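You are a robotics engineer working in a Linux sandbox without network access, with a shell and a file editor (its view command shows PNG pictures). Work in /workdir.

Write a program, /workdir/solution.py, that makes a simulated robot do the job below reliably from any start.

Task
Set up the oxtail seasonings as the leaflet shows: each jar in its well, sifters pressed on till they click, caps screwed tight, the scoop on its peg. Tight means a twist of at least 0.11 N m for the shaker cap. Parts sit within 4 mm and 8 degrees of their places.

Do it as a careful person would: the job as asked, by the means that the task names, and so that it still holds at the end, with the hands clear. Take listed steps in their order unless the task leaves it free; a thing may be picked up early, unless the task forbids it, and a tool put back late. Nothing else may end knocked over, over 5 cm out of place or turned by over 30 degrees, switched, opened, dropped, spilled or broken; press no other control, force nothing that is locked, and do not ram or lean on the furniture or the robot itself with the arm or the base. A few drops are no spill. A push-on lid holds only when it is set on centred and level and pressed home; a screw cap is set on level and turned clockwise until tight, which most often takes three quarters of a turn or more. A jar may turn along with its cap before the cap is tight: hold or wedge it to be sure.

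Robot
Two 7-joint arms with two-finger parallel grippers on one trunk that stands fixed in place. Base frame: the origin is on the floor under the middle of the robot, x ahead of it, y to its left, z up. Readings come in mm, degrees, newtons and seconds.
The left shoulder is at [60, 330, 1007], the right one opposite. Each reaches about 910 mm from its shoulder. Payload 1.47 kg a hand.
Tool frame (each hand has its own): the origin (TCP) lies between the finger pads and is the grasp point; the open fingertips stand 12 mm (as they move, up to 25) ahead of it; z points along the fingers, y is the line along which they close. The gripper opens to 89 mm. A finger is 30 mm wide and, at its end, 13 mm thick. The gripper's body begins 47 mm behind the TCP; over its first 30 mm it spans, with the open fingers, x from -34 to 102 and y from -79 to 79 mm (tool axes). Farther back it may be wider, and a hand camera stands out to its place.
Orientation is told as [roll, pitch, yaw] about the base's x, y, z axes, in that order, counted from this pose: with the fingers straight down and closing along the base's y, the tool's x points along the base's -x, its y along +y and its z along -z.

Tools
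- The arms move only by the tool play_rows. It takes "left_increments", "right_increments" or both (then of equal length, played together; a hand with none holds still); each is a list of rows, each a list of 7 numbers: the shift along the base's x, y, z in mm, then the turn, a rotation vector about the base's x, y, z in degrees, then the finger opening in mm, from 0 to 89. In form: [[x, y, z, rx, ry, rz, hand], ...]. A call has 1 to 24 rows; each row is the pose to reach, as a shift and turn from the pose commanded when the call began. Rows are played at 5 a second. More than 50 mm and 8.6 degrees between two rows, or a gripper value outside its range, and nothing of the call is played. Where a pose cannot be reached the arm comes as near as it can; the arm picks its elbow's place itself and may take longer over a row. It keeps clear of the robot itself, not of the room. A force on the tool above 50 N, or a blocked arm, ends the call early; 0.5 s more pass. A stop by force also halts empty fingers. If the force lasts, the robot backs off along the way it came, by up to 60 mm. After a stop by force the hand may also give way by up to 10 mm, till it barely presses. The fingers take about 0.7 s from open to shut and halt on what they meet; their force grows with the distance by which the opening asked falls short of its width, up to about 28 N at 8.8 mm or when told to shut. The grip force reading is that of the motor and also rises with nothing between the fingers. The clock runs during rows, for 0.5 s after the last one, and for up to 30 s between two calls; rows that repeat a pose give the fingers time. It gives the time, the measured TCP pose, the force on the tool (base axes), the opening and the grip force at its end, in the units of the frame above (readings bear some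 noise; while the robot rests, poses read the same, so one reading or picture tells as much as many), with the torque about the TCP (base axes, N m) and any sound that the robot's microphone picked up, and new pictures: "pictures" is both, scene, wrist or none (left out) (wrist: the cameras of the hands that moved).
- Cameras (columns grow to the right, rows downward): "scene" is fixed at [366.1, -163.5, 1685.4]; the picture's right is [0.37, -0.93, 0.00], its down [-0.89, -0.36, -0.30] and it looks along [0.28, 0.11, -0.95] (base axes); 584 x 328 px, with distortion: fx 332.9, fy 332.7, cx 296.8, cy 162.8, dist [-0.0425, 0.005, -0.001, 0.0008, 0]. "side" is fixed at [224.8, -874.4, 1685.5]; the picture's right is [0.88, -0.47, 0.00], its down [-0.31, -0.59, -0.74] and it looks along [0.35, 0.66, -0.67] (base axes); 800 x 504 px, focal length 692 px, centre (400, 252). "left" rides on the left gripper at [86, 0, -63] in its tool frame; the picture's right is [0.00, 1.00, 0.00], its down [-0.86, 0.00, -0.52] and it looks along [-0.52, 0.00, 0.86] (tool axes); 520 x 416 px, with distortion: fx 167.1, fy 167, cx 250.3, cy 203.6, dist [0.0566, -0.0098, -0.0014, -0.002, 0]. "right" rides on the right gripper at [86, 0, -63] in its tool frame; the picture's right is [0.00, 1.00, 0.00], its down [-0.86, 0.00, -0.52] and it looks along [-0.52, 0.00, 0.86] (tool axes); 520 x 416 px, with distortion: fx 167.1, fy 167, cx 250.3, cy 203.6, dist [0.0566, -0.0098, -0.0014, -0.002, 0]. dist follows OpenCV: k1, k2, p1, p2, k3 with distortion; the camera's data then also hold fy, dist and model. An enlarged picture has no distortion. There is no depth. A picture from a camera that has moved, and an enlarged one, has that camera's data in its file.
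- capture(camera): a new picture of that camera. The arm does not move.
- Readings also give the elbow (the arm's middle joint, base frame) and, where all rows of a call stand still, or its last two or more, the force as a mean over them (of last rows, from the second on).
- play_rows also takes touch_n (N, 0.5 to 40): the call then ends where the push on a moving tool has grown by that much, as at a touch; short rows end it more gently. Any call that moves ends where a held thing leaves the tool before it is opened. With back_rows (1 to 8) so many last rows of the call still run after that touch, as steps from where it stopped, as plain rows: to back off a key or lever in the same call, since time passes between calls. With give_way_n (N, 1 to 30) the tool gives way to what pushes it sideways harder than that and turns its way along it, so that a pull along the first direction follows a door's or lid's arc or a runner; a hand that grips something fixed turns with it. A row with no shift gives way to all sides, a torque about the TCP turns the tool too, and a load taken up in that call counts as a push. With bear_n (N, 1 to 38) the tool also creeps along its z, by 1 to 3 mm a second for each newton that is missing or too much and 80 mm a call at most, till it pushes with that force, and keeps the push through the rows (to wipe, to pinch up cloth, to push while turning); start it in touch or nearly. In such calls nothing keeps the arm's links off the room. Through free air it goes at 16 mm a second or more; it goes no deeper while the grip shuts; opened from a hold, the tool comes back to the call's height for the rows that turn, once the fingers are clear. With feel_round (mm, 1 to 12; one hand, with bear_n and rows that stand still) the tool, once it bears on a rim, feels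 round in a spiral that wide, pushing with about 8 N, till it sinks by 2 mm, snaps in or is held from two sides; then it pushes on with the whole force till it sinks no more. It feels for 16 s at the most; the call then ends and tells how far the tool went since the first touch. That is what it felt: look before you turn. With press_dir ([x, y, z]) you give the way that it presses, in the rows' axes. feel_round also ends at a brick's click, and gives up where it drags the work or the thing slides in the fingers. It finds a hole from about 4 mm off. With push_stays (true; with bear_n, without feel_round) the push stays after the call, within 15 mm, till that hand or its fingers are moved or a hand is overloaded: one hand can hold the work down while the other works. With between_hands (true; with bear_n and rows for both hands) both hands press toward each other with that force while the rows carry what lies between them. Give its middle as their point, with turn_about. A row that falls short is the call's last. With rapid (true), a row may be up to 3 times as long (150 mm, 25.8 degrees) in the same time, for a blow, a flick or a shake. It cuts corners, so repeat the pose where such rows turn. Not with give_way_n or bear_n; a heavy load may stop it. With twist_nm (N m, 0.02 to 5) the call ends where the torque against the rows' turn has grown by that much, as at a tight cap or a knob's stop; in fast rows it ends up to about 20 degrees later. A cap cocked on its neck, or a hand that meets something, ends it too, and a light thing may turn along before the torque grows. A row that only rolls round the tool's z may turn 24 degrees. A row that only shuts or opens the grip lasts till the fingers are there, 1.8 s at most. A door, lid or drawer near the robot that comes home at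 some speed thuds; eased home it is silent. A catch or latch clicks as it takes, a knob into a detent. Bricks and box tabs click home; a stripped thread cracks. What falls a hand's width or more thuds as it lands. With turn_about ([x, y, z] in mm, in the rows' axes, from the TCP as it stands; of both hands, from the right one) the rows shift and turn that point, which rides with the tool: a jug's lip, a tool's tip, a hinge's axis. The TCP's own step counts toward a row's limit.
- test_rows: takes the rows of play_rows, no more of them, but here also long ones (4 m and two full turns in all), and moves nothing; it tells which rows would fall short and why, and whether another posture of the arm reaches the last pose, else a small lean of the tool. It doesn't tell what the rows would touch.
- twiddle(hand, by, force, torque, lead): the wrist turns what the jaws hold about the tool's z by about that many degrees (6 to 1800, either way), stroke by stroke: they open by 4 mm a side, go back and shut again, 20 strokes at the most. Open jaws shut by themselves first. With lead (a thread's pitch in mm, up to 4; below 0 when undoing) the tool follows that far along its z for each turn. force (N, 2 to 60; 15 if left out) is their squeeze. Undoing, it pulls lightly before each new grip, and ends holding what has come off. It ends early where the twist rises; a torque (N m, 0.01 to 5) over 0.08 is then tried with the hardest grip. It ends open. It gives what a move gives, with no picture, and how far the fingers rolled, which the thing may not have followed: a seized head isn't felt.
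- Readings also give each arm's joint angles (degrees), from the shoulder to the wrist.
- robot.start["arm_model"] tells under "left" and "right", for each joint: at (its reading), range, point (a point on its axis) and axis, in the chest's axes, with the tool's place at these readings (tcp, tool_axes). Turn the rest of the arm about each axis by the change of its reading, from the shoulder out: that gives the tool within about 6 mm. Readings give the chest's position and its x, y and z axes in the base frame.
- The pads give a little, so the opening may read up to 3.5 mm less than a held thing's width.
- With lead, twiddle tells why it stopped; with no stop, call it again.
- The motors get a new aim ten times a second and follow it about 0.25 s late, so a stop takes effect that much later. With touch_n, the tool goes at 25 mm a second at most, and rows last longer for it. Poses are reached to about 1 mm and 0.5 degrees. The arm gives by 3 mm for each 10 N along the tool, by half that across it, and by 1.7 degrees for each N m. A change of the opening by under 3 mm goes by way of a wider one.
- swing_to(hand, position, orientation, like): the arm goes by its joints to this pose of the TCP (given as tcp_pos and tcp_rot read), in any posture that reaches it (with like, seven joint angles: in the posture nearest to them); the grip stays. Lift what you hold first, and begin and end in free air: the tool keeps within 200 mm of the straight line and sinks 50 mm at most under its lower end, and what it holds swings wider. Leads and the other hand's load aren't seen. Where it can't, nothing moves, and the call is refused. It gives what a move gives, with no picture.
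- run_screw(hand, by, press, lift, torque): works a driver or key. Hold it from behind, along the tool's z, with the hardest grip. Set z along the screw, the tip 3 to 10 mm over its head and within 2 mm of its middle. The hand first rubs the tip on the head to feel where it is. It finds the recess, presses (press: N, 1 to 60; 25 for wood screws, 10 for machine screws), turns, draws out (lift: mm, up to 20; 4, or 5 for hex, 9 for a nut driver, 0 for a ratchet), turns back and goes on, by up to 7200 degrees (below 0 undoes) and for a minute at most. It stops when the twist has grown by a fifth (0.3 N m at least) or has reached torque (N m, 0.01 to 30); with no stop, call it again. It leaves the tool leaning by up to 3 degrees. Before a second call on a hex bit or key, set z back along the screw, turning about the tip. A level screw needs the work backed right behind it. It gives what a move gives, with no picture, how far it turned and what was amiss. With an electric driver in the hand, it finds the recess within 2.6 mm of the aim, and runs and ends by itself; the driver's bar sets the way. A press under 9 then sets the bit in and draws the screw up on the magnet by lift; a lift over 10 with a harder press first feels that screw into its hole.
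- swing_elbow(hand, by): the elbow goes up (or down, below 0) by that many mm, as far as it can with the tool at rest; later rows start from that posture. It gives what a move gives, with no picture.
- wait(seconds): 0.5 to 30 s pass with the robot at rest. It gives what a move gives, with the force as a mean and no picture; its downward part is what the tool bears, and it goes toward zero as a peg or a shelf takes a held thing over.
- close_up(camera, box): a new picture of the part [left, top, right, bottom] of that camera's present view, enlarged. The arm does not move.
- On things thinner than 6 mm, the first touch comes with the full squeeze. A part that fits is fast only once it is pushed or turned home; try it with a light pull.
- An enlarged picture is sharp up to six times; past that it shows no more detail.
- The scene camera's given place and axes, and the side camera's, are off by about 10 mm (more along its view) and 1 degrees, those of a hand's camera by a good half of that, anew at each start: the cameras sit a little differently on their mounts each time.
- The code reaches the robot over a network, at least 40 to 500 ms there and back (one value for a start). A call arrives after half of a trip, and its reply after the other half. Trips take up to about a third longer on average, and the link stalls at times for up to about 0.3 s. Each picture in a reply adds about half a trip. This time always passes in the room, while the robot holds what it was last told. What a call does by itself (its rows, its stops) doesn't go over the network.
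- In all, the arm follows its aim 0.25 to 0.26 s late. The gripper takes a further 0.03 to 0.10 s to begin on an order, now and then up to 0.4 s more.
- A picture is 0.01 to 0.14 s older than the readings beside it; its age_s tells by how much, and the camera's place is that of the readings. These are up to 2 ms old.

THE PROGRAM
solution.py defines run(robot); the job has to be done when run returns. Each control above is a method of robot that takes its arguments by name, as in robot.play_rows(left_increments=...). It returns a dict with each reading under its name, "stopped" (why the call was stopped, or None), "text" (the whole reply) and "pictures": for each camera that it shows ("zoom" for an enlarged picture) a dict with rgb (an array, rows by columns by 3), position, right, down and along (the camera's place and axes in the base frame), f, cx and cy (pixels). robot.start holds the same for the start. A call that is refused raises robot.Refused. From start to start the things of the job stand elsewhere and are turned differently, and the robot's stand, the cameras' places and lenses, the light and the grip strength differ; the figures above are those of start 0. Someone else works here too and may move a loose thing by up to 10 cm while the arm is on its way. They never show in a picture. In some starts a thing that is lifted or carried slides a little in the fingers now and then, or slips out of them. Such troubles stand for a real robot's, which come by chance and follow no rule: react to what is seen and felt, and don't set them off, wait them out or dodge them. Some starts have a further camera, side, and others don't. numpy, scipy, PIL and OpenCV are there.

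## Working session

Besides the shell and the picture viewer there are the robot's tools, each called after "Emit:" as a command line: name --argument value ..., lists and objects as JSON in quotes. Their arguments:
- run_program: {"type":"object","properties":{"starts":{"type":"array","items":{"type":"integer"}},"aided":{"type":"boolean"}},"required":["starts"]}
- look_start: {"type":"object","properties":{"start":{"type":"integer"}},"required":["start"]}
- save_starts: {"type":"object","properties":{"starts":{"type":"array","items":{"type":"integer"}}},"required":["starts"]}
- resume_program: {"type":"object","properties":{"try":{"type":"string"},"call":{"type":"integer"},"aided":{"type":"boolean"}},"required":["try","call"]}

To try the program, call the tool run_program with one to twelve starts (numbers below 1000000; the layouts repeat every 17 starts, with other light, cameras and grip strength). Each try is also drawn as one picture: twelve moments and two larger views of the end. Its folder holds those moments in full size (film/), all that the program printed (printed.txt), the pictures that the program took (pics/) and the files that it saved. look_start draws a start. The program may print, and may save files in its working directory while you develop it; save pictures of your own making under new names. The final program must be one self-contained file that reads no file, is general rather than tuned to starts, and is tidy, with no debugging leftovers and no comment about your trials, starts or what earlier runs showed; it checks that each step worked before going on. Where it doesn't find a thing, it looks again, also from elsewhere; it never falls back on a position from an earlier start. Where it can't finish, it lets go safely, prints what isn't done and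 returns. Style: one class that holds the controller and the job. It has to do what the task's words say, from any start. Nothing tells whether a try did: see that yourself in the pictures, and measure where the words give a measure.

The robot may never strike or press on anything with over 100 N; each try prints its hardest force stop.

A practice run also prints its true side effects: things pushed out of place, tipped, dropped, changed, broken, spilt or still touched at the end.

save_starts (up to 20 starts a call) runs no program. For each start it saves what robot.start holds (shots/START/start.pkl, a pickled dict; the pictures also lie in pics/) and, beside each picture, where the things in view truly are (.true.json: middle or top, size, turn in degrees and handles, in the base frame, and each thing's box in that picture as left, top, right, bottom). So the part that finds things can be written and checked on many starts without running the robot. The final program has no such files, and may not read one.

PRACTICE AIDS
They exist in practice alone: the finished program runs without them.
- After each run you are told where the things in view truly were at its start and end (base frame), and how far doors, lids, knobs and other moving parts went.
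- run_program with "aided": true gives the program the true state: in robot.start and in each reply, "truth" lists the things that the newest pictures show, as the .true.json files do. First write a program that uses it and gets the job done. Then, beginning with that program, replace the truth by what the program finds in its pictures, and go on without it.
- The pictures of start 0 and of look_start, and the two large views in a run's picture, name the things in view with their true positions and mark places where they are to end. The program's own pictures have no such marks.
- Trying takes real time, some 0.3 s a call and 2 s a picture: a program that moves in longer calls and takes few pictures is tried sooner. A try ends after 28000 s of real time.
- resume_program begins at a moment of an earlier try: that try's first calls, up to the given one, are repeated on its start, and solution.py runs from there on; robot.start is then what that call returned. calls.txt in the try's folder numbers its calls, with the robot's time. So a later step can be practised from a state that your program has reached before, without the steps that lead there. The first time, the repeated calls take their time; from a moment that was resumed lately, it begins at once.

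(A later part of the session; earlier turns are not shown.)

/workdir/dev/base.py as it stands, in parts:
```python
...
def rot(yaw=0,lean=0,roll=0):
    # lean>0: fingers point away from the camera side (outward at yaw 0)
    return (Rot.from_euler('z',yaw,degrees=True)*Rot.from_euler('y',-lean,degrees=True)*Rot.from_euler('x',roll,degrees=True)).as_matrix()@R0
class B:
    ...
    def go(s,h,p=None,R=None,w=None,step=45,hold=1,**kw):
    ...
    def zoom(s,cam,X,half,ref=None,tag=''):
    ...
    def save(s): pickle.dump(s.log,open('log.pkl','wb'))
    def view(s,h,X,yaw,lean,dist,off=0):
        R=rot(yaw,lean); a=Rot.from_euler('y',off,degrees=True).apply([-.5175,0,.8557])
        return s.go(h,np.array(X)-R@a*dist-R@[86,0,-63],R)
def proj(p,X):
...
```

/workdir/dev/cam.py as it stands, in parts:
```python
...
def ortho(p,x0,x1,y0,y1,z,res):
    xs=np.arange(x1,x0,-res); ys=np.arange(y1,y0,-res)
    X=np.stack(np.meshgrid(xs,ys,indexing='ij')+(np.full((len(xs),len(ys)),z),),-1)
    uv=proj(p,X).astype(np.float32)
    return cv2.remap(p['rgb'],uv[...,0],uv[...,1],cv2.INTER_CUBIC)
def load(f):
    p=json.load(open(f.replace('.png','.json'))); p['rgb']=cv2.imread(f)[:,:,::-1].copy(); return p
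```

```bash
cd /workdir; ls runs/003_start0; head -5 runs/003_start0/printed.txt; python3 -c "
import pickle,cv2,numpy as np,sys
sys.path.insert(0,'dev'); from cam import *
L=pickle.load(open('runs/003_start0/log.pkl','rb'))
I=[cv2.resize(z['rgb'],(520,416))[:,:,::-1] for z in L[:9]]
cv2.imwrite('tmp/a.png',np.vstack([np.hstack(I[i:i+3]) for i in (0,3,6)]))
O=[]
for z in L[9:]:
    p=z['read']['right_tcp_pos']
    o=ortho(z,p[0]-200,p[0]+40,p[1]-130,p[1]+130,p[2],0.4)[:,:,::-1].copy()
    for k in range(-200,41,20):
        y=int((40-k)/.4); cv2.line(o,(0,y),(650,y),(0,255,255) if k else (0,0,255),1); cv2.putText(o,str(k),(0,y-2),0,.4,(0,255,255))
    for k in range(-120,121,20):
        x=int((130-k)/.4); cv2.line(o,(x,0),(x,600),(0,255,255) if k else (0,0,255),1); cv2.putText(o,str(k),(x+2,12),0,.4,(0,255,255))
    O.append(o)
cv2.imwrite('tmp/b.png',np.vstack([np.hstack(O[:2]),np.hstack(O[2:4])]))
"
```

```text
calls.txt
film
film.png
log.pkl
pics
printed.txt
solution.py
go left [ 450  350 1060] err [ 0.  -0.6 -1.9] [0. 0. 0.] None t 2.4 J [26.8, -19.3, -25.1, 119.4, -8.2, 78.3, -175.3] w 88.7 F [0.1, 0.1, 0.5]
go right [698.  -50.  916.5] err [ 0.8 -0.6  3.2] [-0.1  0.   0. ] None t 5.5 J [37.6, 61.3, -41.9, 38.4, 35.7, 88.4, -166.9] w 89.0 F [0.4, -0.6, -0.2]
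go right [757.1 -50.  911.8] err [-54.3  -0.9   7.1] [  0.1 -14.1  -0.1] None t 7.5 J [30.8, 67.7, -39.4, 23.0, 36.4, 94.8, -163.5] w 89.0 F [-0.4, 0.1, -0.2]
go right [659.8 -50.  948.9] err [ 0.7 -2.  -0.7] [0.1 0.1 0. ] None t 9.9 J [62.7, 38.2, -49.3, 84.6, 26.9, 56.1, -169.0] w 89.0 F [0.0, 0.0, 0.6]
go right [697.1 -52.1 916.5] err [-1.3  1.7  0.2] [-0.1  0.3 -0.1] None t 12.9 J [39.0, 60.5, -43.0, 41.0, 36.4, 87.6, -122.5] w 89.0 F [-0.4, -0.6, 0.1]
```

View /workdir/tmp/a.png

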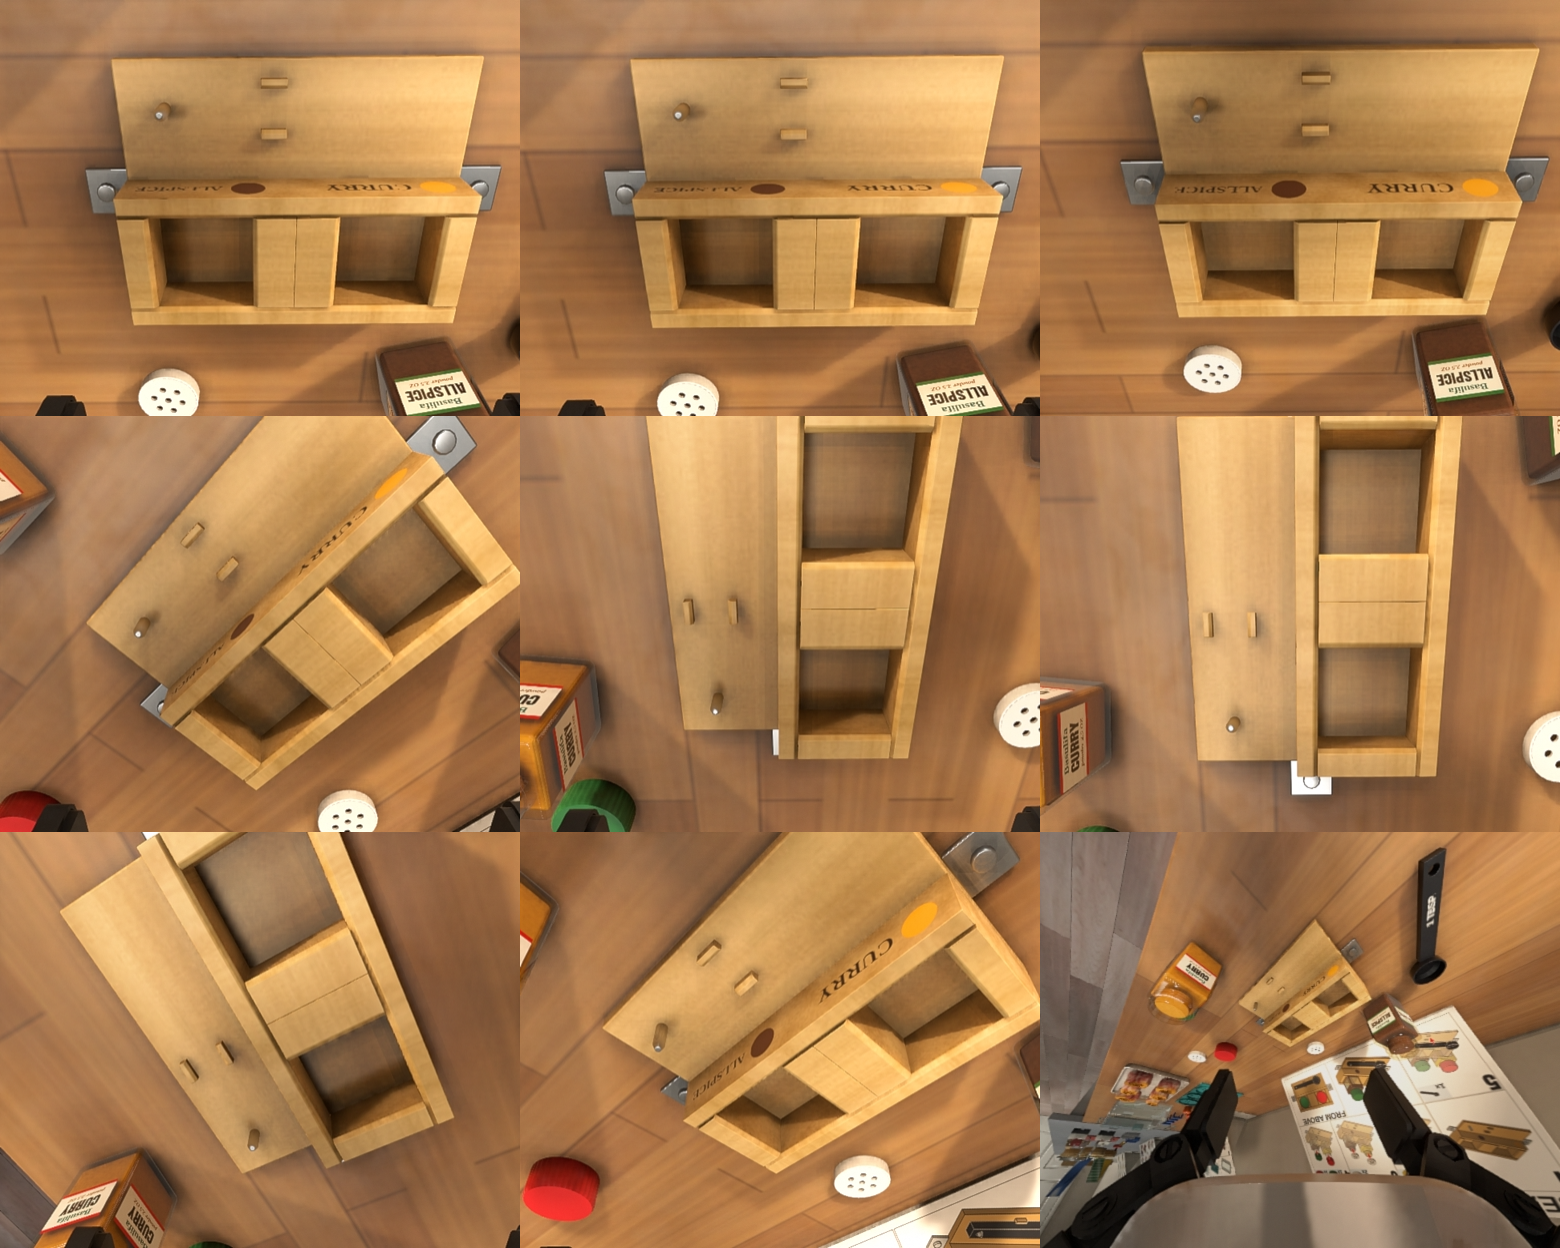

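View /workdir/tmp/b.png

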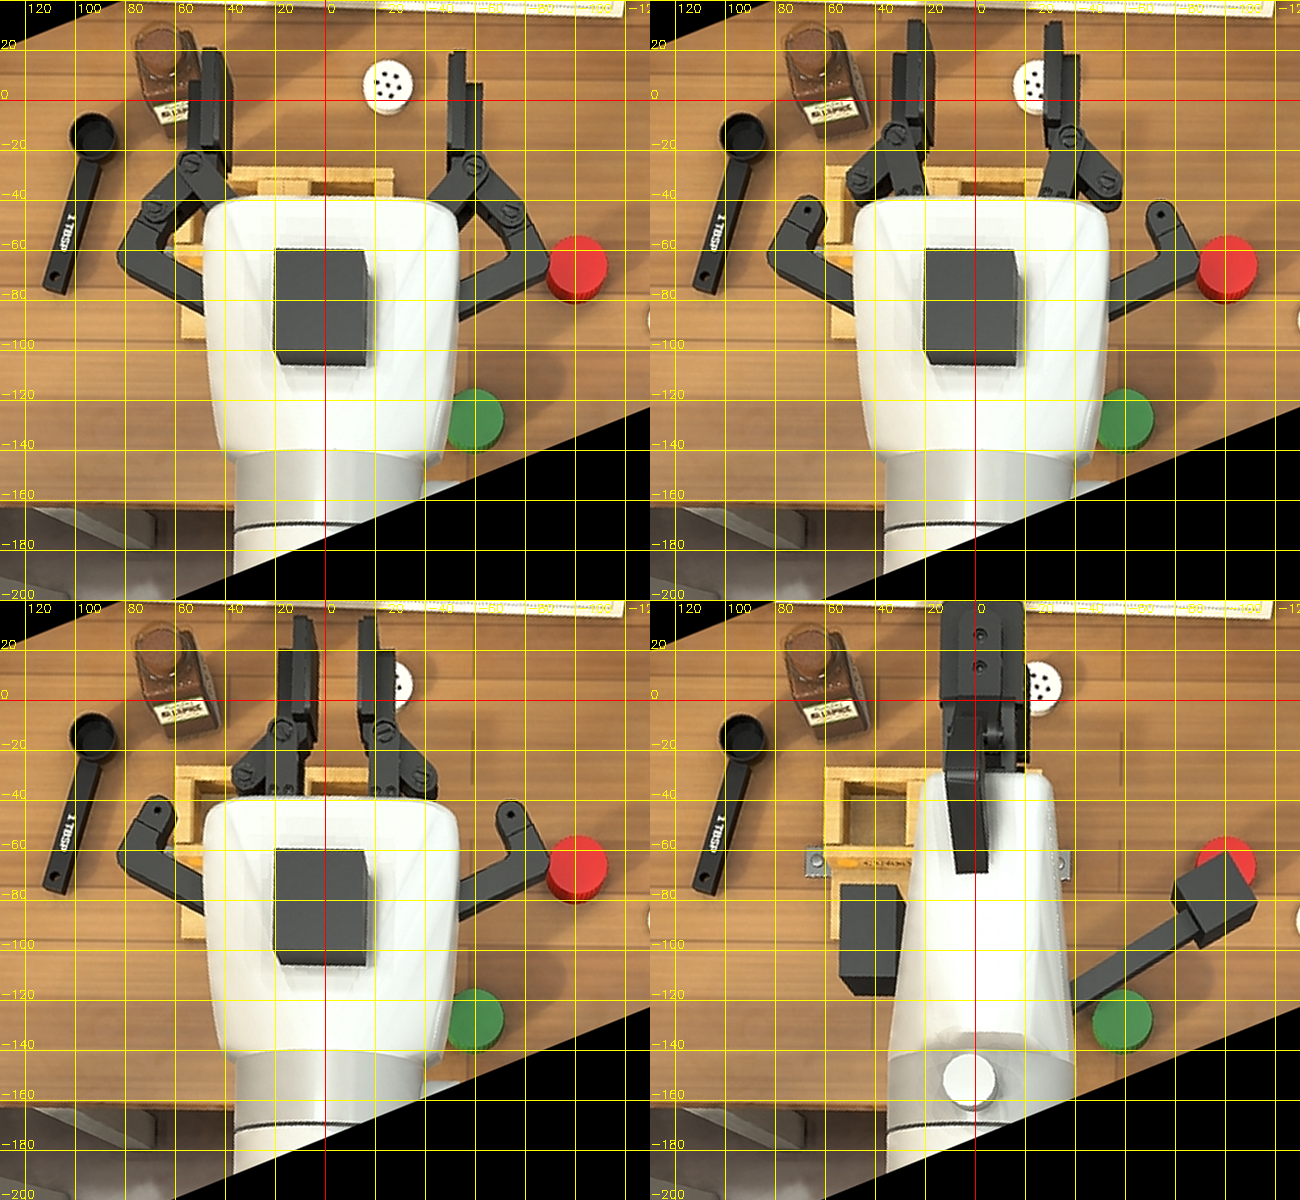

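```bash
cd /workdir; cat > dev/ba0.py <<'E'
import pickle,cv2,numpy as np,sys
sys.path.insert(0,'dev'); from cam import *
from scipy.optimize import least_squares
from scipy.spatial.transform import Rotation as Rot
L=pickle.load(open('runs/003_start0/log.pkl','rb'))
off=[(0,0),(520,0),(1040,0),(0,416),(520,416),(1040,416),(0,832),(520,832)]
obs={'FR':{0:(112,59),2:(1143,50),3:(87,623),4:(685,729),5:(1197,760),6:(243,1172),7:(603,1027)},
'FL':{0:(483,56),2:(1538,48),6:(61,912)},
'peg':{0:(161,114),2:(1197,117),3:(138,633),4:(715,710),5:(1231,727),6:(252,1147),7:(659,1046)},
'TBR':{0:(133,324),2:(1178,317),3:(255,790),4:(908,758),5:(1436,776),6:(454,1117),7:(773,1173)},
'TBL':{0:(454,323),2:(1486,315)},
'TFR':{0:(114,200),2:(1157,206),3:(162,722),4:(779,758),5:(1298,776),6:(327,1167),7:(684,1124)},
'TFL':{0:(479,196),2:(1521,201),3:(429,456),6:(139,839)},
'tabR':{0:(106,191),2:(1142,187),5:(1311,780)},
'tabL':{0:(481,188),2:(1525,184),3:(444,440),7:(983,858)},
'rib1':{0:(274,83),2:(1316,79),3:(193,535),4:(687,612),5:(1207,625),6:(188,1071),7:(708,953)},
'rib2':{0:(274,135),2:(1315,132),3:(227,570),4:(733,612),5:(1252,625),6:(224,1053),7:(747,986)},
'sif':{0:(168,401),2:(1212,372),3:(347,820),7:(862,1180)}}
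names=list(obs)
def corr(p,h):
    q=dict(p); R=np.array([p['right'],p['down'],p['along']]).T
    q['position']=p['position']+R@h[:3]; R=R@Rot.from_rotvec(h[3:],degrees=True).as_matrix()
    q['right'],q['down'],q['along']=R.T; return q
def res(x):
    r=[]
    C=[corr(p,x[:6]) for p in L[:8]]
    for i,n in enumerate(names):
        for k,uv in obs[n].items():
            H,W=L[k]['rgb'].shape[:2]
            r+=list(proj(C[k],x[6+3*i:9+3*i])-(np.array(uv)-off[k])*[W/520,H/416])
    return np.r_[r,x[:3]/5,x[3:6]/.6]
s=least_squares(res,np.r_[np.zeros(6),np.tile([700,-50,760],len(names))],loss='soft_l1')
np.set_printoptions(precision=2,suppress=True)
print(s.x[:6],np.std(s.fun))
for i,n in enumerate(names): print(n,s.x[6+3*i:9+3*i])
E
python3 dev/ba0.py
```

```text
[-6.85  4.89 -6.37  0.93 -0.01  0.34] 0.8871206375107079
FR [ 633.71 -121.5   745.64]
FL [633.01  41.63 747.12]
peg [654.32 -99.55 761.96]
TBR [ 755.35 -121.8   774.65]
TBL [754.45  42.72 775.88]
TFR [ 688.19 -120.72  776.54]
TFL [688.21  42.98 772.67]
tabR [ 694.99 -133.79  745.35]
tabL [693.77  54.75 745.91]
rib1 [643.09 -49.64 750.88]
rib2 [665.49 -49.6  751.96]
sif [ 833.21 -115.6   743.96]
```

```bash
cd /workdir; cat dev/base.py - > solution.py <<'E'
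def run(robot):
    b=B(robot)
    b.go('left',[330,500,1060],rot(45))
    C=[695,-40,765]
    def settle(): 
        robot.wait(seconds=0.6); b.last=robot.wait(seconds=0.5)
    for yaw,lean,dist,off in [(0,5,230,10),(0,25,260,10),(-45,5,230,10),(-90,0,230,0),(-90,25,230,0),(-90,-10,250,0),(-135,-10,230,0),(-180,-15,240,0),(-45,20,260,10)]:
        b.view('right',C,yaw,lean,dist,off); settle(); b.zoom('right',C,130,tag='rack')
    for tag,C,half in [('curry',[563,-100,790],75),('cap',[571,-186,751],40),('sifter',[654,-339,745],35)]:
        b.go('right',[C[0],C[1],940],rot(-30))
        for yaw,lean in [(-5,10),(-50,20),(-95,5),(-140,20),(-185,0)]:
            b.view('right',C,yaw,lean,220 if tag=='curry' else 200,0); settle(); b.zoom('right',C,half,tag=tag)
    b.go('right',[330,-500,1060],rot(-45))
    C=[695,-40,765]
    b.go('left',[550,150,1000],rot(0))
    for yaw,lean,dist,off in [(0,15,230,10),(0,30,260,10),(45,15,230,0),(90,0,260,-15),(90,25,230,0),(135,-15,250,-10)]:
        b.view('left',C,yaw,lean,dist,off); settle(); b.zoom('left',C,130,tag='rack')
    C=[736,124,749]
    for yaw,lean in [(0,10),(45,20),(90,5),(90,25),(135,-10)]:
        b.view('left',C,yaw,lean,230,0); settle(); b.zoom('left',C,100,tag='scoop')
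    C=[813,41,790]
    b.go('left',[600,150,1000],rot(0))
    for yaw,lean in [(0,25),(30,30)]:
        b.view('left',C,yaw,lean,230,0); settle(); b.zoom('left',C,75,tag='allspice')
    b.save()
E
```

```text
(no output)
```

Emit:
run_program --starts '[0]'

```text
start 0: the program ran to its end; ended at 237 s after 155 calls; force stops 0; side effects: none; picture: runs/004_start0/film.png
truly, at the start (base frame, mm): square curry jar middle [563.0, -100.0, 790.0], turned 85.0 degrees; square allspice jar middle [813.0, 41.0, 790.0], turned 12.0 degrees; measuring scoop middle [736.0, 124.0, 749.0], turned 165.0 degrees; sifter middle [831.0, -115.0, 744.0], turned -103.0 degrees; shaker cap middle [689.0, -263.0, 751.0], turned -156.0 degrees; sifter middle [654.0, -339.0, 744.0], turned 106.0 degrees; shaker cap middle [571.0, -186.0, 751.0], turned 116.0 degrees
truly, at the end (base frame, mm): square curry jar middle [571.0, -93.0, 790.0], turned 85.0 degrees; square allspice jar middle [813.0, 41.0, 790.0], turned 12.0 degrees; measuring scoop middle [736.0, 124.0, 749.0], turned 165.0 degrees; sifter middle [831.0, -115.0, 744.0], turned -103.0 degrees; shaker cap middle [689.0, -263.0, 751.0], turned -156.0 degrees; sifter middle [654.0, -339.0, 744.0], turned 106.0 degrees; shaker cap middle [571.0, -186.0, 751.0], turned 116.0 degrees; leaflet middle [989.0, -88.0, 873.0], turned -91.0 degrees; large curried oxtail piece middle [587.0, -524.0, 761.0], turned 131.0 degrees; small curried oxtail piece middle [583.0, -598.0, 761.0], turned -70.0 degrees; large curried oxtail piece middle [587.0, -675.0, 761.0], turned 64.0 degrees; large curried oxtail piece middle [654.0, -525.0, 761.0], turned -70.0 degrees; butcher tray middle [620.0, -600.0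, 747.0], turned -90.0 degrees
1.5, 59.2, -9.0] w 89.0 F [0.4, -0.2, -0.1]
go right [ 330 -500 1060] err [-1.   2.2  0.7] [-0.1 -0.5  0.1] None t 156.4 J [21.4, -43.6, -36.6, 129.6, -24.4, 87.5, -141.0] w 89.0 F [0.5, 0.5, 0.6]
go left [ 550  150 1000] err [-2.9  3.6  2.8] [-0.   0.2  0.1] None t 160.4 J [7.3, 8.4, 13.5, 101.0, -2.0, 71.0, -158.5] w 88.7 F [-0.3, 0.4, 0.6]
go left [658.6 -40.  912.1] err [ 1.2 -2.  -1.8] [ 0.3 -0.2 -0.1] None t 163.4 J [25.7, 41.9, 12.9, 71.0, -20.8, 56.9, -135.9] w 88.7 F [-0.1, -0.8, 0.6]
go left [598.4 -40.  916.5] err [-0.3 -1.5 -0.7] [ 0.1 -0.1  0.1] None t 168.3 J [32.9, 24.5, 6.2, 101.7, -37.6, 35.2, -114.4] w 88.7 F [0.3, 0.1, 0.0]
go left [648.  -87.  885.7] err [ 0.6 -1.3  0.6] [-0.3 -0.1 -0.5] None t 174.8 J [39.2, 64.9, 3.7, 31.3, -18.4, 82.6, -92.5] w 88.7 F [0.2, -0.4, -0.6]
go left [ 695.  -141.5  882.1] err [-46.2  53.    3.8] [ 13.7  -5.9 -44.2] None t 179.4 J [39.7, 70.7, 3.2, 20.6, -17.5, 87.5, -93.1] w 88.7 F [0.1, -0.2, -0.4]
go left [ 695.  -126.5  872.3] err [-46.7  37.9  13.7] [-10.1   3.8 -43.9] None t 184.1 J [39.7, 70.6, 3.1, 20.9, -17.4, 87.5, -92.6] w 88.7 F [0.2, -0.6, -0.7]
go left [725.7 -70.7 906.3] err [-76.1 -16.1 -20. ] [ 31.4  -0.  -82.9] None t 188.7 J [39.3, 69.9, 2.8, 21.9, -16.3, 87.0, -89.1] w 88.7 F [0.2, 0.0, 0.0]
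go left [680.2 124.  875. ] err [-0.6 -0.3 -0.8] [-0.2  0.1  0.2] None t 195.5 J [1.5, 35.9, 22.9, 87.7, -21.2, 50.8, -148.2] w 88.7 F [0.5, 1.3, -0.5]
go left [681.7  69.7 863.4] err [ 0.8 -0.6  2.1] [ 0.4 -0.  -0.2] None t 201.4 J [23.1, 42.4, 7.8, 75.8, -29.0, 59.7, -92.2] w 88.7 F [0.0, -0.8, 0.2]
go left [736.   79.4 879.4] err [-11.8   0.5  -4.3] [ 2.5 -1.  -7.7] None t 207.1 J [22.1, 69.9, 5.8, 22.6, -12.9, 89.1, -73.1] w 88.7 F [1.1, 0.0, -0.7]
go left [736.   37.5 856.3] err [-12.7  41.7  18.8] [-17.4   0.5  -7.7] None t 211.7 J [22.1, 69.8, 5.8, 22.7, -13.0, 89.2, -73.1] w 88.7 F [0.2, 0.9, -0.6]
go left [742.6 117.4 886.5] err [ 0.5  1.4 -0.8] [ 0.2  0.2 -0.1] None t 217.6 J [12.4, 48.8, 6.0, 61.1, 0.2, 61.7, -29.1] w 88.7 F [0.3, 0.4, 0.0]
go left [ 600  150 1000] err [-0.6 -1.7  2.3] [-0.1  0.2  0.1] None t 225.5 J [-7.2, 21.2, 31.8, 86.9, -11.2, 75.3, -154.1] w 88.7 F [0.1, -0.4, 0.4]
go left [726.5  41.  897.3] err [ 2.3 -0.1  0.1] [ 0.1 -0.1  0. ] None t 227.7 J [10.6, 42.2, 21.4, 78.3, -36.6, 43.3, -133.0] w 88.7 F [-0.7, -0.3, -0.2]
go left [730.3  -6.8 889.4] err [-1.5  1.9 -2.1] [-0.2 -0.1  0.1] None t 233.1 J [28.6, 53.8, 9.5, 56.6, -39.7, 61.5, -99.5] w 88.7 F [0.3, -0.1, -0.2]
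```

```bash
cd /workdir; grep '^go' runs/004_start0/printed.txt | cut -c1-110 | sed -n 1,28p; python3 -c "
import pickle,cv2,numpy as np,sys
L=pickle.load(open('runs/004_start0/log.pkl','rb'))
print([(i,z['tag']) for i,z in enumerate(L)])
I=[cv2.resize(z['rgb'],(520,416))[:,:,::-1] for z in L]
J=I[9:14]+[I[-1],I[14],I[20],I[30]]
cv2.imwrite('tmp/a.png',np.vstack([np.hstack(J[i:i+3]) for i in (0,3,6)]))
"
```

```text
go left [ 330  500 1060] err [ 1.6 -0.5 -1.8] [ 0.1 -0.1 -0.1] None t 3.2 J [-18.8, -31.8, -9.9, 130.6, -5.3, 
go right [684.7 -40.  916.2] err [ 1.3 -0.2  2.7] [-0.  -0.  -0.2] None t 6.1 J [48.7, 52.4, -44.7, 59.6, 33.5
go right [612.  -40.  924.3] err [-1.8  0.2 -3.1] [-0.2 -0.2  0.1] None t 11.2 J [80.9, 30.5, -56.0, 108.8, 20
go right [687.7 -32.7 916.2] err [-0.7 -0.6 -1.4] [0.2 0.2 0.1] None t 17.0 J [46.3, 57.8, -45.6, 49.4, 33.4, 
go right [695.   -7.  898.8] err [-1.1 -3.3  2.3] [-0.3 -0.5  3.6] None t 23.0 J [31.4, 71.0, -30.6, 18.1, 28.
go right [695.   46.5 872.3] err [ -2.3 -56.6  27.7] [24.1  0.3  3.5] None t 27.8 J [32.7, 69.4, -30.6, 21.6, 
go right [695.  -23.5 921.2] err [-0.3  0.4  1.6] [-0.2  0.3  0.1] None t 32.7 J [35.7, 54.6, -29.6, 47.8, 33.
go right [701.6 -33.4 902.5] err [-0.8 -0.8 -1.3] [ 0.  -0.1 -0.2] None t 38.4 J [45.3, 50.1, -37.7, 64.7, 35.
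go right [695.1 -40.  912.4] err [-0.3  0.9 -0. ] [-0.2 -0.1 -0.1] None t 44.2 J [59.0, 49.9, -51.5, 74.3, 36.
go right [646.4   8.6 931. ] err [0.3 0.5 0.3] [-0.1 -0.   0.1] None t 52.1 J [55.8, 46.1, -33.1, 65.5, 3.9, 6
go right [ 563 -100  940] err [-0.3 -1.2  2.1] [ 0.2 -0.  -0.1] None t 57.3 J [48.8, 18.7, -27.9, 99.6, 9.8, 6
go right [514.  -95.7 908.5] err [ 0.1  0.1 -3.1] [-0.2  0.   0.1] None t 59.2 J [53.6, 7.1, -25.0, 122.3, -4.
go right [518.6 -47.1 898.2] err [0.8 1.4 1.1] [-0.2 -0.1 -0.2] None t 65.0 J [67.6, 19.6, -31.8, 108.8, -12.3
go right [566.4 -61.5 912.4] err [-0.3 -0.2  0.2] [-0.1  0.1 -0. ] None t 70.6 J [57.1, 28.6, -34.3, 92.5, 12.
go right [615.9 -55.6 898.2] err [-0.7 -0.4  0.8] [-0.1 -0.1  0.1] None t 76.4 J [36.7, 64.7, -32.4, 30.1, 22.
go right [ 590.7 -102.4  915.3] err [ 0.8 -0.4 -2.6] [ 0.2 -0.  -0.1] None t 82.2 J [63.1, 32.6, -50.2, 94.3, 
go right [ 571 -186  940] err [-0.2  0.5  0.6] [ 0.1  0.  -0. ] None t 90.7 J [43.6, 14.7, -30.6, 105.2, 8.6, 
go right [ 535.1 -182.9  854.5] err [-0.5  0.7  0.8] [-0.4  0.1 -0.1] None t 92.7 J [45.2, 9.8, -26.9, 129.1, 
go right [ 536.7 -145.1  846.6] err [0.5 0.4 0.2] [ 0.  -0.3  0.2] None t 98.5 J [64.3, 18.4, -38.4, 122.6, -1
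go right [ 573.3 -159.2  857.2] err [-0.5 -0.3 -1. ] [0.3 0.3 0.3] None t 104.1 J [52.6, 26.6, -36.9, 106.5, 1
go right [ 611.9 -151.7  846.6] err [ 0.9 -0.4  0.7] [-0.3  0.  -0.2] None t 109.7 J [44.4, 51.9, -39.8, 68.9,
go right [ 588.4 -187.5  859.1] err [-1.1  0.  -1.2] [-0.3  0.1 -0.3] None t 115.5 J [62.2, 33.8, -54.7, 106.0
go right [ 654 -339  940] err [0.5 1.3 1.4] [-0.5  0.4  0. ] None t 123.8 J [22.5, 28.6, -29.7, 86.6, 14.2, 69
go right [ 618.1 -335.9  848.5] err [ 1.5 -0.4 -0.3] [0.2 0.2 0.2] None t 125.7 J [1.3, 19.2, -1.9, 115.9, 0.1
go right [ 619.7 -298.1  840.6] err [ 0.4 -0.9 -0.8] [-0.2 -0.1 -0.1] None t 131.3 J [24.5, 21.5, -18.1, 116.7
go right [ 656.3 -312.2  851.2] err [-1.2  0.8 -0.4] [ 0.2 -0.2 -0.3] None t 137.0 J [16.7, 32.2, -16.3, 93.8,
go right [ 694.9 -304.7  840.6] err [-1.1 -0.1  0.5] [-0.2  0.2 -0.2] None t 142.6 J [15.7, 61.9, -22.7, 44.5,
go right [ 671.4 -340.5  853.1] err [ 0.9 -1.  -0.1] [ 0.1 -0.3  0.1] None t 148.4 J [22.7, 37.7, -30.8, 88.8,
[(0, 'rack'), (1, 'rack'), (2, 'rack'), (3, 'rack'), (4, 'rack'), (5, 'rack'), (6, 'rack'), (7, 'rack'), (8, 'rack'), (9, 'curry'), (10, 'curry'), (11, 'curry'), (12, 'curry'), (13, 'curry'), (14, 'cap'), (15, 'cap'), (16, 'cap'), (17, 'cap'), (18, 'cap'), (19, 'sifter'), (20, 'sifter'), (21, 'sifter'), (22, 'sifter'), (23, 'sifter'), (24, 'rack'), (25, 'rack'), (26, 'rack'), (27, 'rack'), (28, 'rack'), (29, 'rack'), (30, 'scoop'), (31, 'scoop'), (32, 'scoop'), (33, 'scoop'), (34, 'scoop'), (35, 'allspice'), (36, 'allspice')]
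```

View /workdir/tmp/a.png

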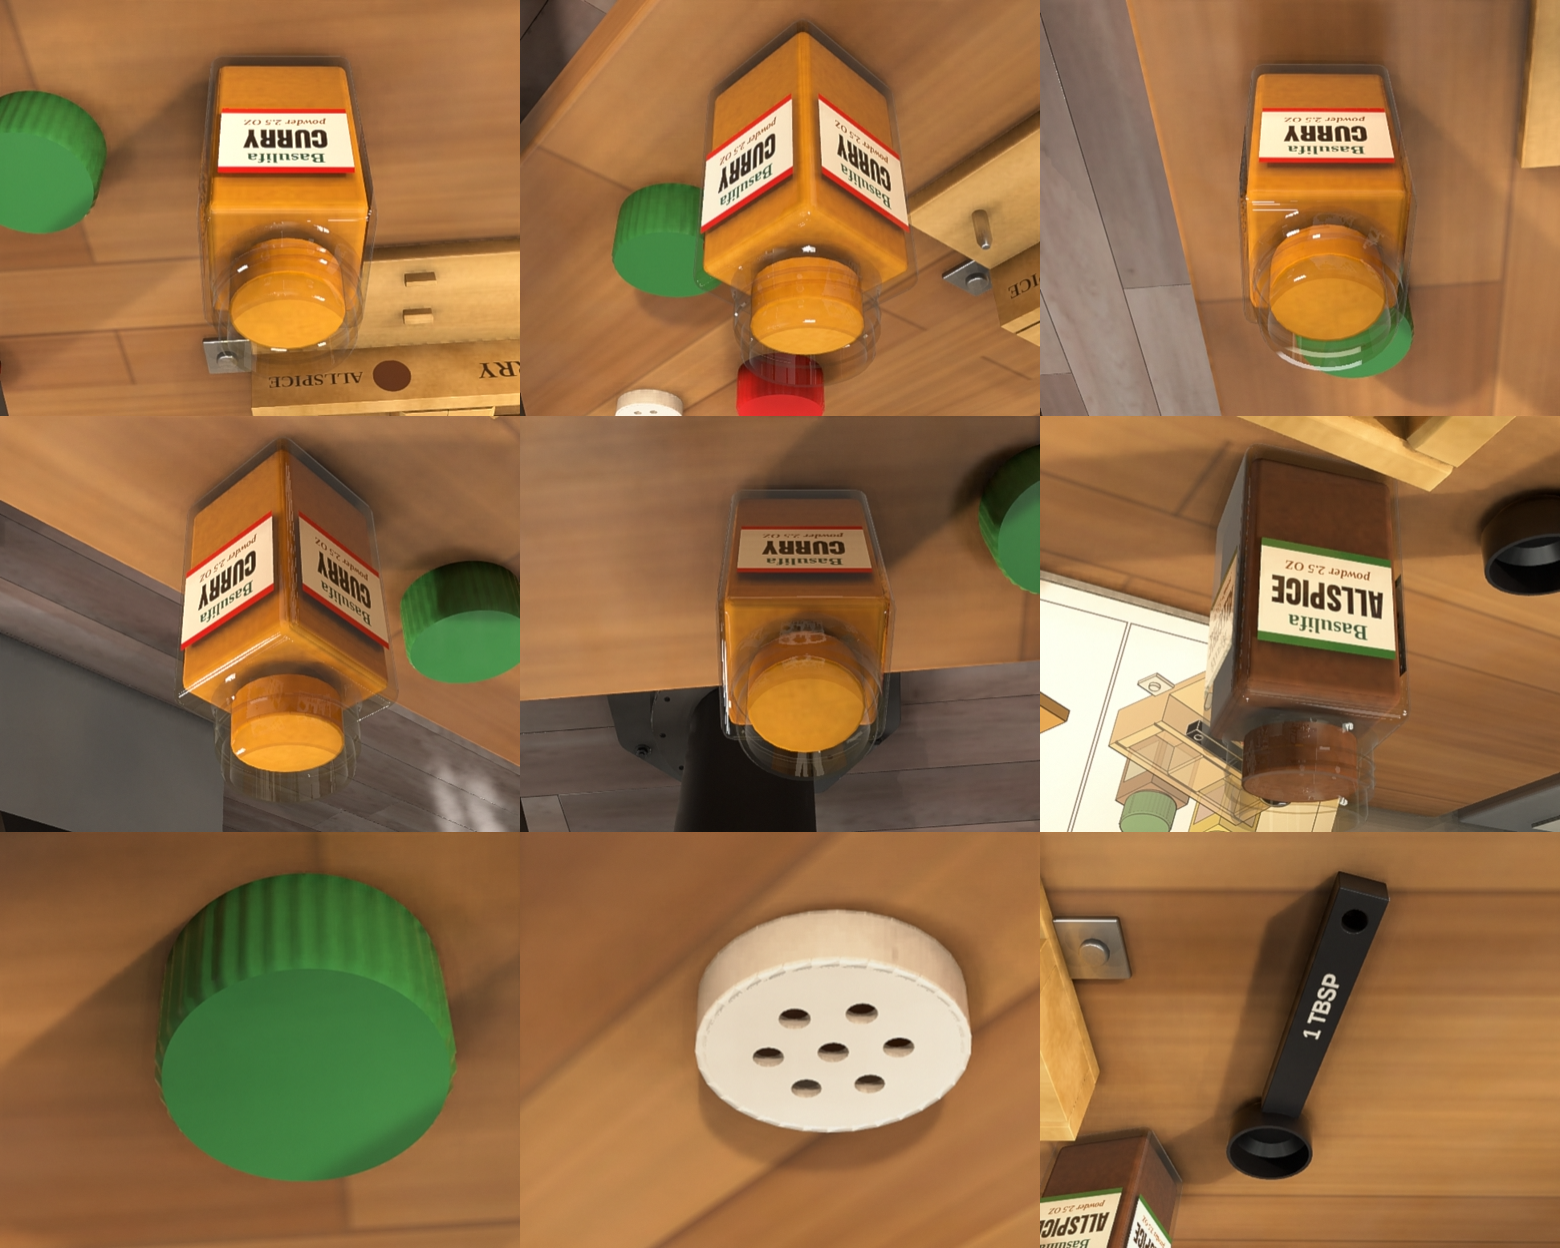

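```bash
cd /workdir; mkdir -p src; cat > src/a_geom.py <<'E'
import itertools

import cv2
import numpy as np
from scipy.optimize import least_squares
from scipy.spatial.transform import Rotation

X, Y, Z = np.eye(3)


# ---------------------------------------------------------------- poses (4 x 4, mm, degrees)

def frame(position=(0, 0, 0), rotvec=(0, 0, 0)):
    pose = np.eye(4)
    pose[:3, :3] = Rotation.from_rotvec(rotvec, degrees=True).as_matrix()
    pose[:3, 3] = position
    return pose


def shift(x=0.0, y=0.0, z=0.0):
    return frame((x, y, z))


def upright(position, yaw=0.0):
    return frame(position, (0, 0, yaw))


def inverse(pose):
    back = np.eye(4)
    back[:3, :3] = pose[:3, :3].T
    back[:3, 3] = -pose[:3, :3].T @ pose[:3, 3]
    return back


def carry(pose, points):
    return np.asarray(points, float) @ pose[:3, :3].T + pose[:3, 3]


def turn_between(start, end):
    """Rotation vector, in the base frame, that turns the first pose into the second."""
    return Rotation.from_matrix(end[:3, :3] @ start[:3, :3].T).as_rotvec(degrees=True)


def wrap(angle, period=360.0):
    return (angle + period / 2) % period - period / 2


def heading(vector):
    return float(np.degrees(np.arctan2(vector[1], vector[0])))


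def tilt_of(pose):
    return float(np.degrees(np.arccos(np.clip(pose[2, 2], -1, 1))))


def unit(vectors):
    return vectors / np.maximum(np.linalg.norm(vectors, axis=-1, keepdims=True), 1e-9)
E
cat > src/c_edges.py <<'E'


# ---------------------------------------------------------------- fitting wire models to pictures

def project(view, points):
    """Pixels of points given in the frame that view['pose'] (the camera's pose) is told in."""
    local = (points - view['pose'][:3, 3]) @ view['pose'][:3, :3]
    return local[..., :2] / np.maximum(local[..., 2:], 1e-3) * view['f'] + view['centre']


def sample(image, pixels):
    flat = pixels.reshape(-1, pixels.shape[-2], 2).astype(np.float32)
    parts = [cv2.remap(image, chunk, None, cv2.INTER_LINEAR, borderMode=cv2.BORDER_REPLICATE)
             for chunk in np.array_split(flat, len(flat) // 30000 + 1)]
    return np.concatenate(parts).reshape(pixels.shape[:-1] + image.shape[2:])


def in_picture(view, pixels, margin=3.0):
    size = np.array(view['rgb'].shape[1::-1])
    return np.all((pixels > margin) & (pixels < size - 1 - margin), axis=-1)


def hidden(eye, points, pose, boxes):
    """Which points are behind one of the boxes, rows of (low corner, high corner) in the given pose."""
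    back = inverse(pose)
    eye, ray = carry(back, eye), carry(back, points) - carry(back, eye)
    ray = np.where(np.abs(ray) < 1e-9, 1e-9, ray)
    mask = np.zeros(points.shape[:-1], bool)
    for low, high in boxes:
        a, b = (low - eye) / ray, (high - eye) / ray
        enter, leave = np.minimum(a, b).max(-1), np.maximum(a, b).min(-1)
        mask |= (enter < leave) & (enter < 1) & (leave > 0)
    return mask


def visible_edges(view, model, pose):
    """Points and directions, in the model's frame, of the edges that the camera can see."""
    eye = carry(inverse(pose), view['pose'][:3, 3])
    edges = model['edges']
    for (x, y), radius, low, high in model.get('tubes', ()):
        away = np.hypot(eye[0] - x, eye[1] - y)
        if away > 1.5 * radius:
            for side in (-1, 1):
                angle = np.arctan2(eye[1] - y, eye[0] - x) + side * np.arccos(radius / away)
                foot = np.array([x + radius * np.cos(angle), y + radius * np.sin(angle), 0])
                edges = np.concatenate([edges, line(foot + low * Z, foot + high * Z, unit(eye - foot), step=2.5)])
    sight = unit(eye - edges[:, 0])
    facing = np.maximum((sight * edges[:, 2]).sum(1), (sight * edges[:, 3]).sum(1)) > 0.12
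    points = carry(pose, edges[:, 0])
    keep = facing & in_picture(view, project(view, points))
    for place, boxes in [(pose, model.get('solids', ()))] + view['screens']:
        keep &= ~hidden(view['pose'][:3, 3], points, place, boxes)
    return edges[keep, 0], edges[keep, 1]


def pixels_per_mm(view, point):
    return view['f'] / max((point - view['pose'][:3, 3]) @ view['pose'][:3, 2], 1.0)


def edge_scores(view, model, poses, blur):
    """How well each of some nearby poses lays the model's edges on the picture's, from 0 to 1."""
    middle = poses[len(poses) // 2]
    points, along = visible_edges(view, model, middle)
    if len(points) < 12:
        return np.zeros(len(poses))
    pick = np.linspace(0, len(points) - 1, min(len(points), 160)).astype(int)
    points, along = points[pick], along[pick]
    sigma = max(0.8, blur * pixels_per_mm(view, middle[:3, 3]))
    key = round(np.log2(sigma) * 3)
    if key not in view['fields']:
        smooth = cv2.GaussianBlur(view['tone'], (0, 0), sigma)
        gx, gy = (cv2.Sobel(smooth, cv2.CV_32F, *order) * (sigma / 8) for order in ((1, 0), (0, 1)))
        view['fields'][key] = np.dstack([(gx * gx).sum(2), (gx * gy).sum(2), (gy * gy).sum(2)])
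    placed = np.einsum('kij,nj->kni', poses[:, :3, :3], points) + poses[:, None, :3, 3]
    pixels = project(view, placed)
    tx, ty = unit(project(view, carry(middle, points + along)) - project(view, carry(middle, points))).T
    xx, xy, yy = np.moveaxis(sample(view['fields'][key], pixels), -1, 0)
    across = np.sqrt(np.maximum(xx * ty * ty - 2 * xy * tx * ty + yy * tx * tx, 0))
    lengthwise = np.sqrt(np.maximum(xx + yy - across ** 2, 0))
    strength = np.maximum(across - lengthwise, 0)
    return (strength / (strength + 0.05) * in_picture(view, pixels)).mean(1)


def match_edges(view, model, pose, reach):
    """For each visible edge point, the picture's edge within reach (mm) across it."""
    points, along = visible_edges(view, model, pose)
    if len(points) == 0:
        return points, np.zeros((0, 2)), np.zeros(0), 0
    pixels = project(view, carry(pose, points))
    tangent = unit(project(view, carry(pose, points + along)) - pixels)
    normal = tangent[:, ::-1] * (-1, 1)
    span = max(2.0, reach * pixels_per_mm(view, carry(pose, points.mean(0))))
    steps = np.arange(-np.ceil(span) - 1.5, np.ceil(span) + 1.6, 0.5)
    grid = (pixels[:, None, None] + steps[:, None, None] * normal[:, None, None]
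            + np.arange(-2.0, 2.1)[:, None] * tangent[:, None, None])
    profile = sample(view['smooth'], grid).mean(2)
    slope = np.linalg.norm(profile[:, 2:] - profile[:, :-2], axis=2) / (profile.mean((1, 2))[:, None] + 30)
    offsets = steps[2:-2]
    before, here, after = slope[:, :-2], slope[:, 1:-1], slope[:, 2:]
    peaks = (here >= before) & (here > after) & (here > 0.025)
    merit = peaks * np.sqrt(here) * np.exp(-(offsets / span) ** 2)
    best, rows = merit.argmax(1), np.arange(len(points))
    a, b, c = before[rows, best], here[rows, best], after[rows, best]
    found = merit[rows, best] > 0
    offset = offsets[best] + 0.25 * (c - a) / np.maximum(2 * b - a - c, 1e-9)
    level = (pixels * normal).sum(1) + offset
    return points[found], normal[found], level[found], len(points)


def refine(model, arrange, start, spread, reaches=(3.0, 2.0, 1.2, 0.8, 0.8)):
    """Fits parameters to edges. arrange(parameters) lists (view, model's pose) pairs; spread is the prior.

    Returns the parameters and, for each view, the share of the visible edge points that were met.
    """
    start, spread = np.asarray(start, float), np.asarray(spread, float)
    values = start

    def misses(trial):
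        return [((project(view, carry(pose, points)) * normal).sum(1) - level) / noise
                for (view, pose), (points, normal, level, _), noise in zip(arrange(trial), matches, noises)]

    for reach in reaches:
        matches = [match_edges(view, model, pose, reach) for view, pose in arrange(values)]
        noises = [max(0.5, 0.25 * reach * pixels_per_mm(view, pose[:3, 3])) for view, pose in arrange(values)]
        values = least_squares(
            lambda trial: np.concatenate([np.sign(m) * np.sqrt(np.log1p(m * m)) for m in misses(trial)]
                                         + [(trial - start) / spread]),
            values, x_scale=spread, max_nfev=12).x
    return values, [float((np.abs(m) < 2).sum() / max(match[3], 12)) for m, match in zip(misses(values), matches)]


def make_view(picture, pose):
    rgb = picture['rgb'].astype(np.float32)
    red, green, blue = np.moveaxis(np.log(cv2.GaussianBlur(rgb, (0, 0), 0.6) + 20), -1, 0)
    return dict(rgb=rgb, smooth=cv2.GaussianBlur(rgb, (0, 0), 0.7), fields={}, screens=[], pose=pose,
                tone=np.dstack([(red + green + blue) / 3, 2 * (red - green), 1.4 * (green - blue)]),
                f=picture['f'], centre=np.array([picture['cx'], picture['cy']]) - 0.5)


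def camera_pose(picture):
    pose = frame(picture['position'])
    axes = np.column_stack([picture['right'], picture['down'], picture['along']])
    pose[:3, :3] = Rotation.from_matrix(axes).as_matrix()
    return pose
E
cat > src/b_models.py <<'E'


# ---------------------------------------------------------------- wire models
# An edge point is four vectors: its place, its direction and the normals of the two faces that meet there.

def line(start, end, face=Z, other=None, step=4.0):
    start, end = np.asarray(start, float), np.asarray(end, float)
    count = max(2, int(np.linalg.norm(end - start) / step))
    return np.array([[start + (end - start) * (k + 0.5) / count, unit(end - start), face,
                      face if other is None else other] for k in range(count)])


def ring(centre, radius, count, face=Z, wall=0.0, axes=(X, Y)):
    """A circle. It shows where its flat face does (if it has one) or its wall (1 outward, -1 inward)."""
    edges = []
    for angle in np.arange(count) * 2 * np.pi / count:
        out = np.cos(angle) * axes[0] + np.sin(angle) * axes[1]
        edges.append([centre + radius * out, np.cos(angle) * axes[1] - np.sin(angle) * axes[0],
                      wall * out if face is None else face, wall * out])
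    return np.array(edges)


def box(low, high):
    return np.array([low, high], float)
E
cat > dev/lib.py <<'E'
import glob,pickle,sys,json
for f in sorted(glob.glob('/workdir/src/[a-y]_*.py')): exec(compile(open(f).read(),f,'exec'))
np.set_printoptions(precision=2,suppress=True,linewidth=170)
def draw(view,model,pose,im=None,k=2,col=(0,255,0)):
    if im is None: im=cv2.resize(view['rgb'].astype(np.uint8)[:,:,::-1],None,fx=k,fy=k,interpolation=cv2.INTER_CUBIC)
    p,_=visible_edges(view,model,pose)
    for u in project(view,carry(pose,p)): cv2.circle(im,tuple(np.round(((u+.5)*k-.5)*8).astype(int)),8,col,-1,cv2.LINE_AA,3)
    return im
def tile(ims,n,name,size=None):
    h=max(i.shape[0] for i in ims); w=max(i.shape[1] for i in ims)
    out=np.zeros((h*((len(ims)+n-1)//n),w*n,3),np.uint8)
    for k,i in enumerate(ims): out[k//n*h:k//n*h+i.shape[0],k%n*w:k%n*w+i.shape[1]]=i
    if size: out=cv2.resize(out,None,fx=size,fy=size,interpolation=cv2.INTER_AREA)
    cv2.imwrite('/workdir/tmp/'+name+'.png',out)
E
cat > dev/fit_rack.py <<'E'
exec(open('/workdir/dev/lib.py').read())
L=pickle.load(open('runs/004_start0/log.pkl','rb'))
V=[make_view(p,camera_pose(p)) for p in L]
names='U V zp zt uf ut vt1 ztab'.split()
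d0=np.array([61,82,6,36,-6,12,106,2.])
def rack(d):
    U,W,zp,zt,uf,ut,vt,ztab=d
    E=[line((-U,-W,zp),(-U,W,zp),Z),line((U,-W,zt),(U,W,zt),Z),line((uf,-W,zt),(uf,W,zt),Z)]
    for s in(-1,1):
        E+=[line((-U,s*W,zp),(uf,s*W,zp),Z),line((uf,s*W,zt),(U,s*W,zt),Z),line((uf,s*W,zp),(uf,s*W,zt),-X),
            line((-ut,s*vt,ztab),(ut,s*vt,ztab),Z,step=3)]
        for t in(-1,1): E+=[line((t*ut,s*84,ztab),(t*ut,s*vt,ztab),Z,step=3)]
    E+=[line((6,0,zt),(49,0,zt))]
    return dict(edges=np.concatenate(E),solids=[box((uf+.3,-W+.3,0),(U-.3,W-.3,zt-.3)),box((-U+.3,-W+.3,0),(U-.3,W-.3,zp-.3))])
M=rack(d0)
H={}
for hand,idx,h0 in(('right',range(9),[-6.85,4.89,-6.37,.93,0,.34]),('left',range(24,30),[0]*6)):
    def arrange(x): return [(dict(V[i],pose=V[i]['pose']@frame(x[:3],x[3:6])),upright(x[6:9],x[9])) for i in idx]
    x=np.r_[h0,694.3,-39.5,740,0]
    if hand=='left':
        v=V[24]; P=np.array([upright((694.3+a,-39.5+b,740+c)) for a in range(-16,17,1) for b in range(-16,17,1) for c in (-9,-6,-3,0,3,6,9)])
        s=edge_scores(v,M,P,1.2); dp=P[s.argmax()][:3,3]-x[6:9]; print(dp,s.max()); x[:3]=-v['pose'][:3,:3].T@dp
    x,q=refine(M,arrange,x,[6]*3+[.7]*3+[10,10,10,2],(6,4,3,2,1.2,.8,.8))
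    print(hand,x,np.array(q)); H[hand]=x
    for i,(v,P) in zip(idx,arrange(x)):
        y,q=refine(M,lambda y:[(v,frame(y[:3])@P@frame((0,0,0),y[3:]))],np.zeros(6),[5]*3+[2]*3,(1.2,.8)); print(i,y,q)
    if hand=='right': tile([draw(v,M,P) for v,P in [arrange(x)[k] for k in(1,6)]],2,'a')
pickle.dump(H,open('tmp/H0.pkl','wb'))
E
time python3 dev/fit_rack.py
```

```text
right [ -7.11   3.09  -6.04   0.6    0.03  -0.01 694.14 -39.87 738.99   0.5 ] [0.66 0.57 0.68 0.71 0.66 0.71 0.69 0.7  0.49]
0 [ 0.87 -0.31 -1.71 -0.26 -0.68 -0.01] [0.7024793388429752]
1 [-0.34  0.02 -0.1   0.17 -0.44  0.53] [0.6653061224489796]
2 [ 0.27  0.01 -0.51 -0.04 -0.83 -0.24] [0.8391304347826087]
3 [-0.01  0.05  1.17  0.09 -1.43  0.01] [0.7658536585365854]
4 [ 0.12 -0.01  0.26  0.46 -0.26  0.02] [0.6926829268292682]
5 [ 0.14  0.38  1.15  0.03 -1.29  0.04] [0.8557692307692307]
6 [-0.05  0.01  0.5   0.45  0.11 -0.03] [0.704225352112676]
7 [ 0.07  0.16  0.39  0.22  0.06 -0.01] [0.7142857142857143]
8 [ 2.41 -1.03 -3.12 -0.31 -1.73 -0.2 ] [0.7974137931034483]
[-4.  1.  9.] 0.6333060609164339
left [-11.37  -1.74   7.16   1.3    2.61  -1.59 693.44 -39.82 735.09   3.49] [0.53 0.58 0.81 0.78 0.82 0.83]
24 [ 0.28  0.1  -0.14  0.69 -0.68 -0.17] [0.6995884773662552]
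25 [-1.4   0.38  1.04 -0.15  0.37 -0.21] [0.6530612244897959]
26 [ 0.33  0.06 -0.26  0.09 -0.19  0.1 ] [0.8170212765957446]
27 [ 0.32  0.07 -0.35  0.04 -0.21  0.03] [0.7829787234042553]
28 [ 0.06  0.1  -0.1   0.02 -0.2   0.04] [0.8]
29 [ 0.06  0.16 -0.25 -0.09 -0.15  0.02] [0.8025751072961373]
real	0m7.690s
user	0m9.426s
sys	0m1.062s
```

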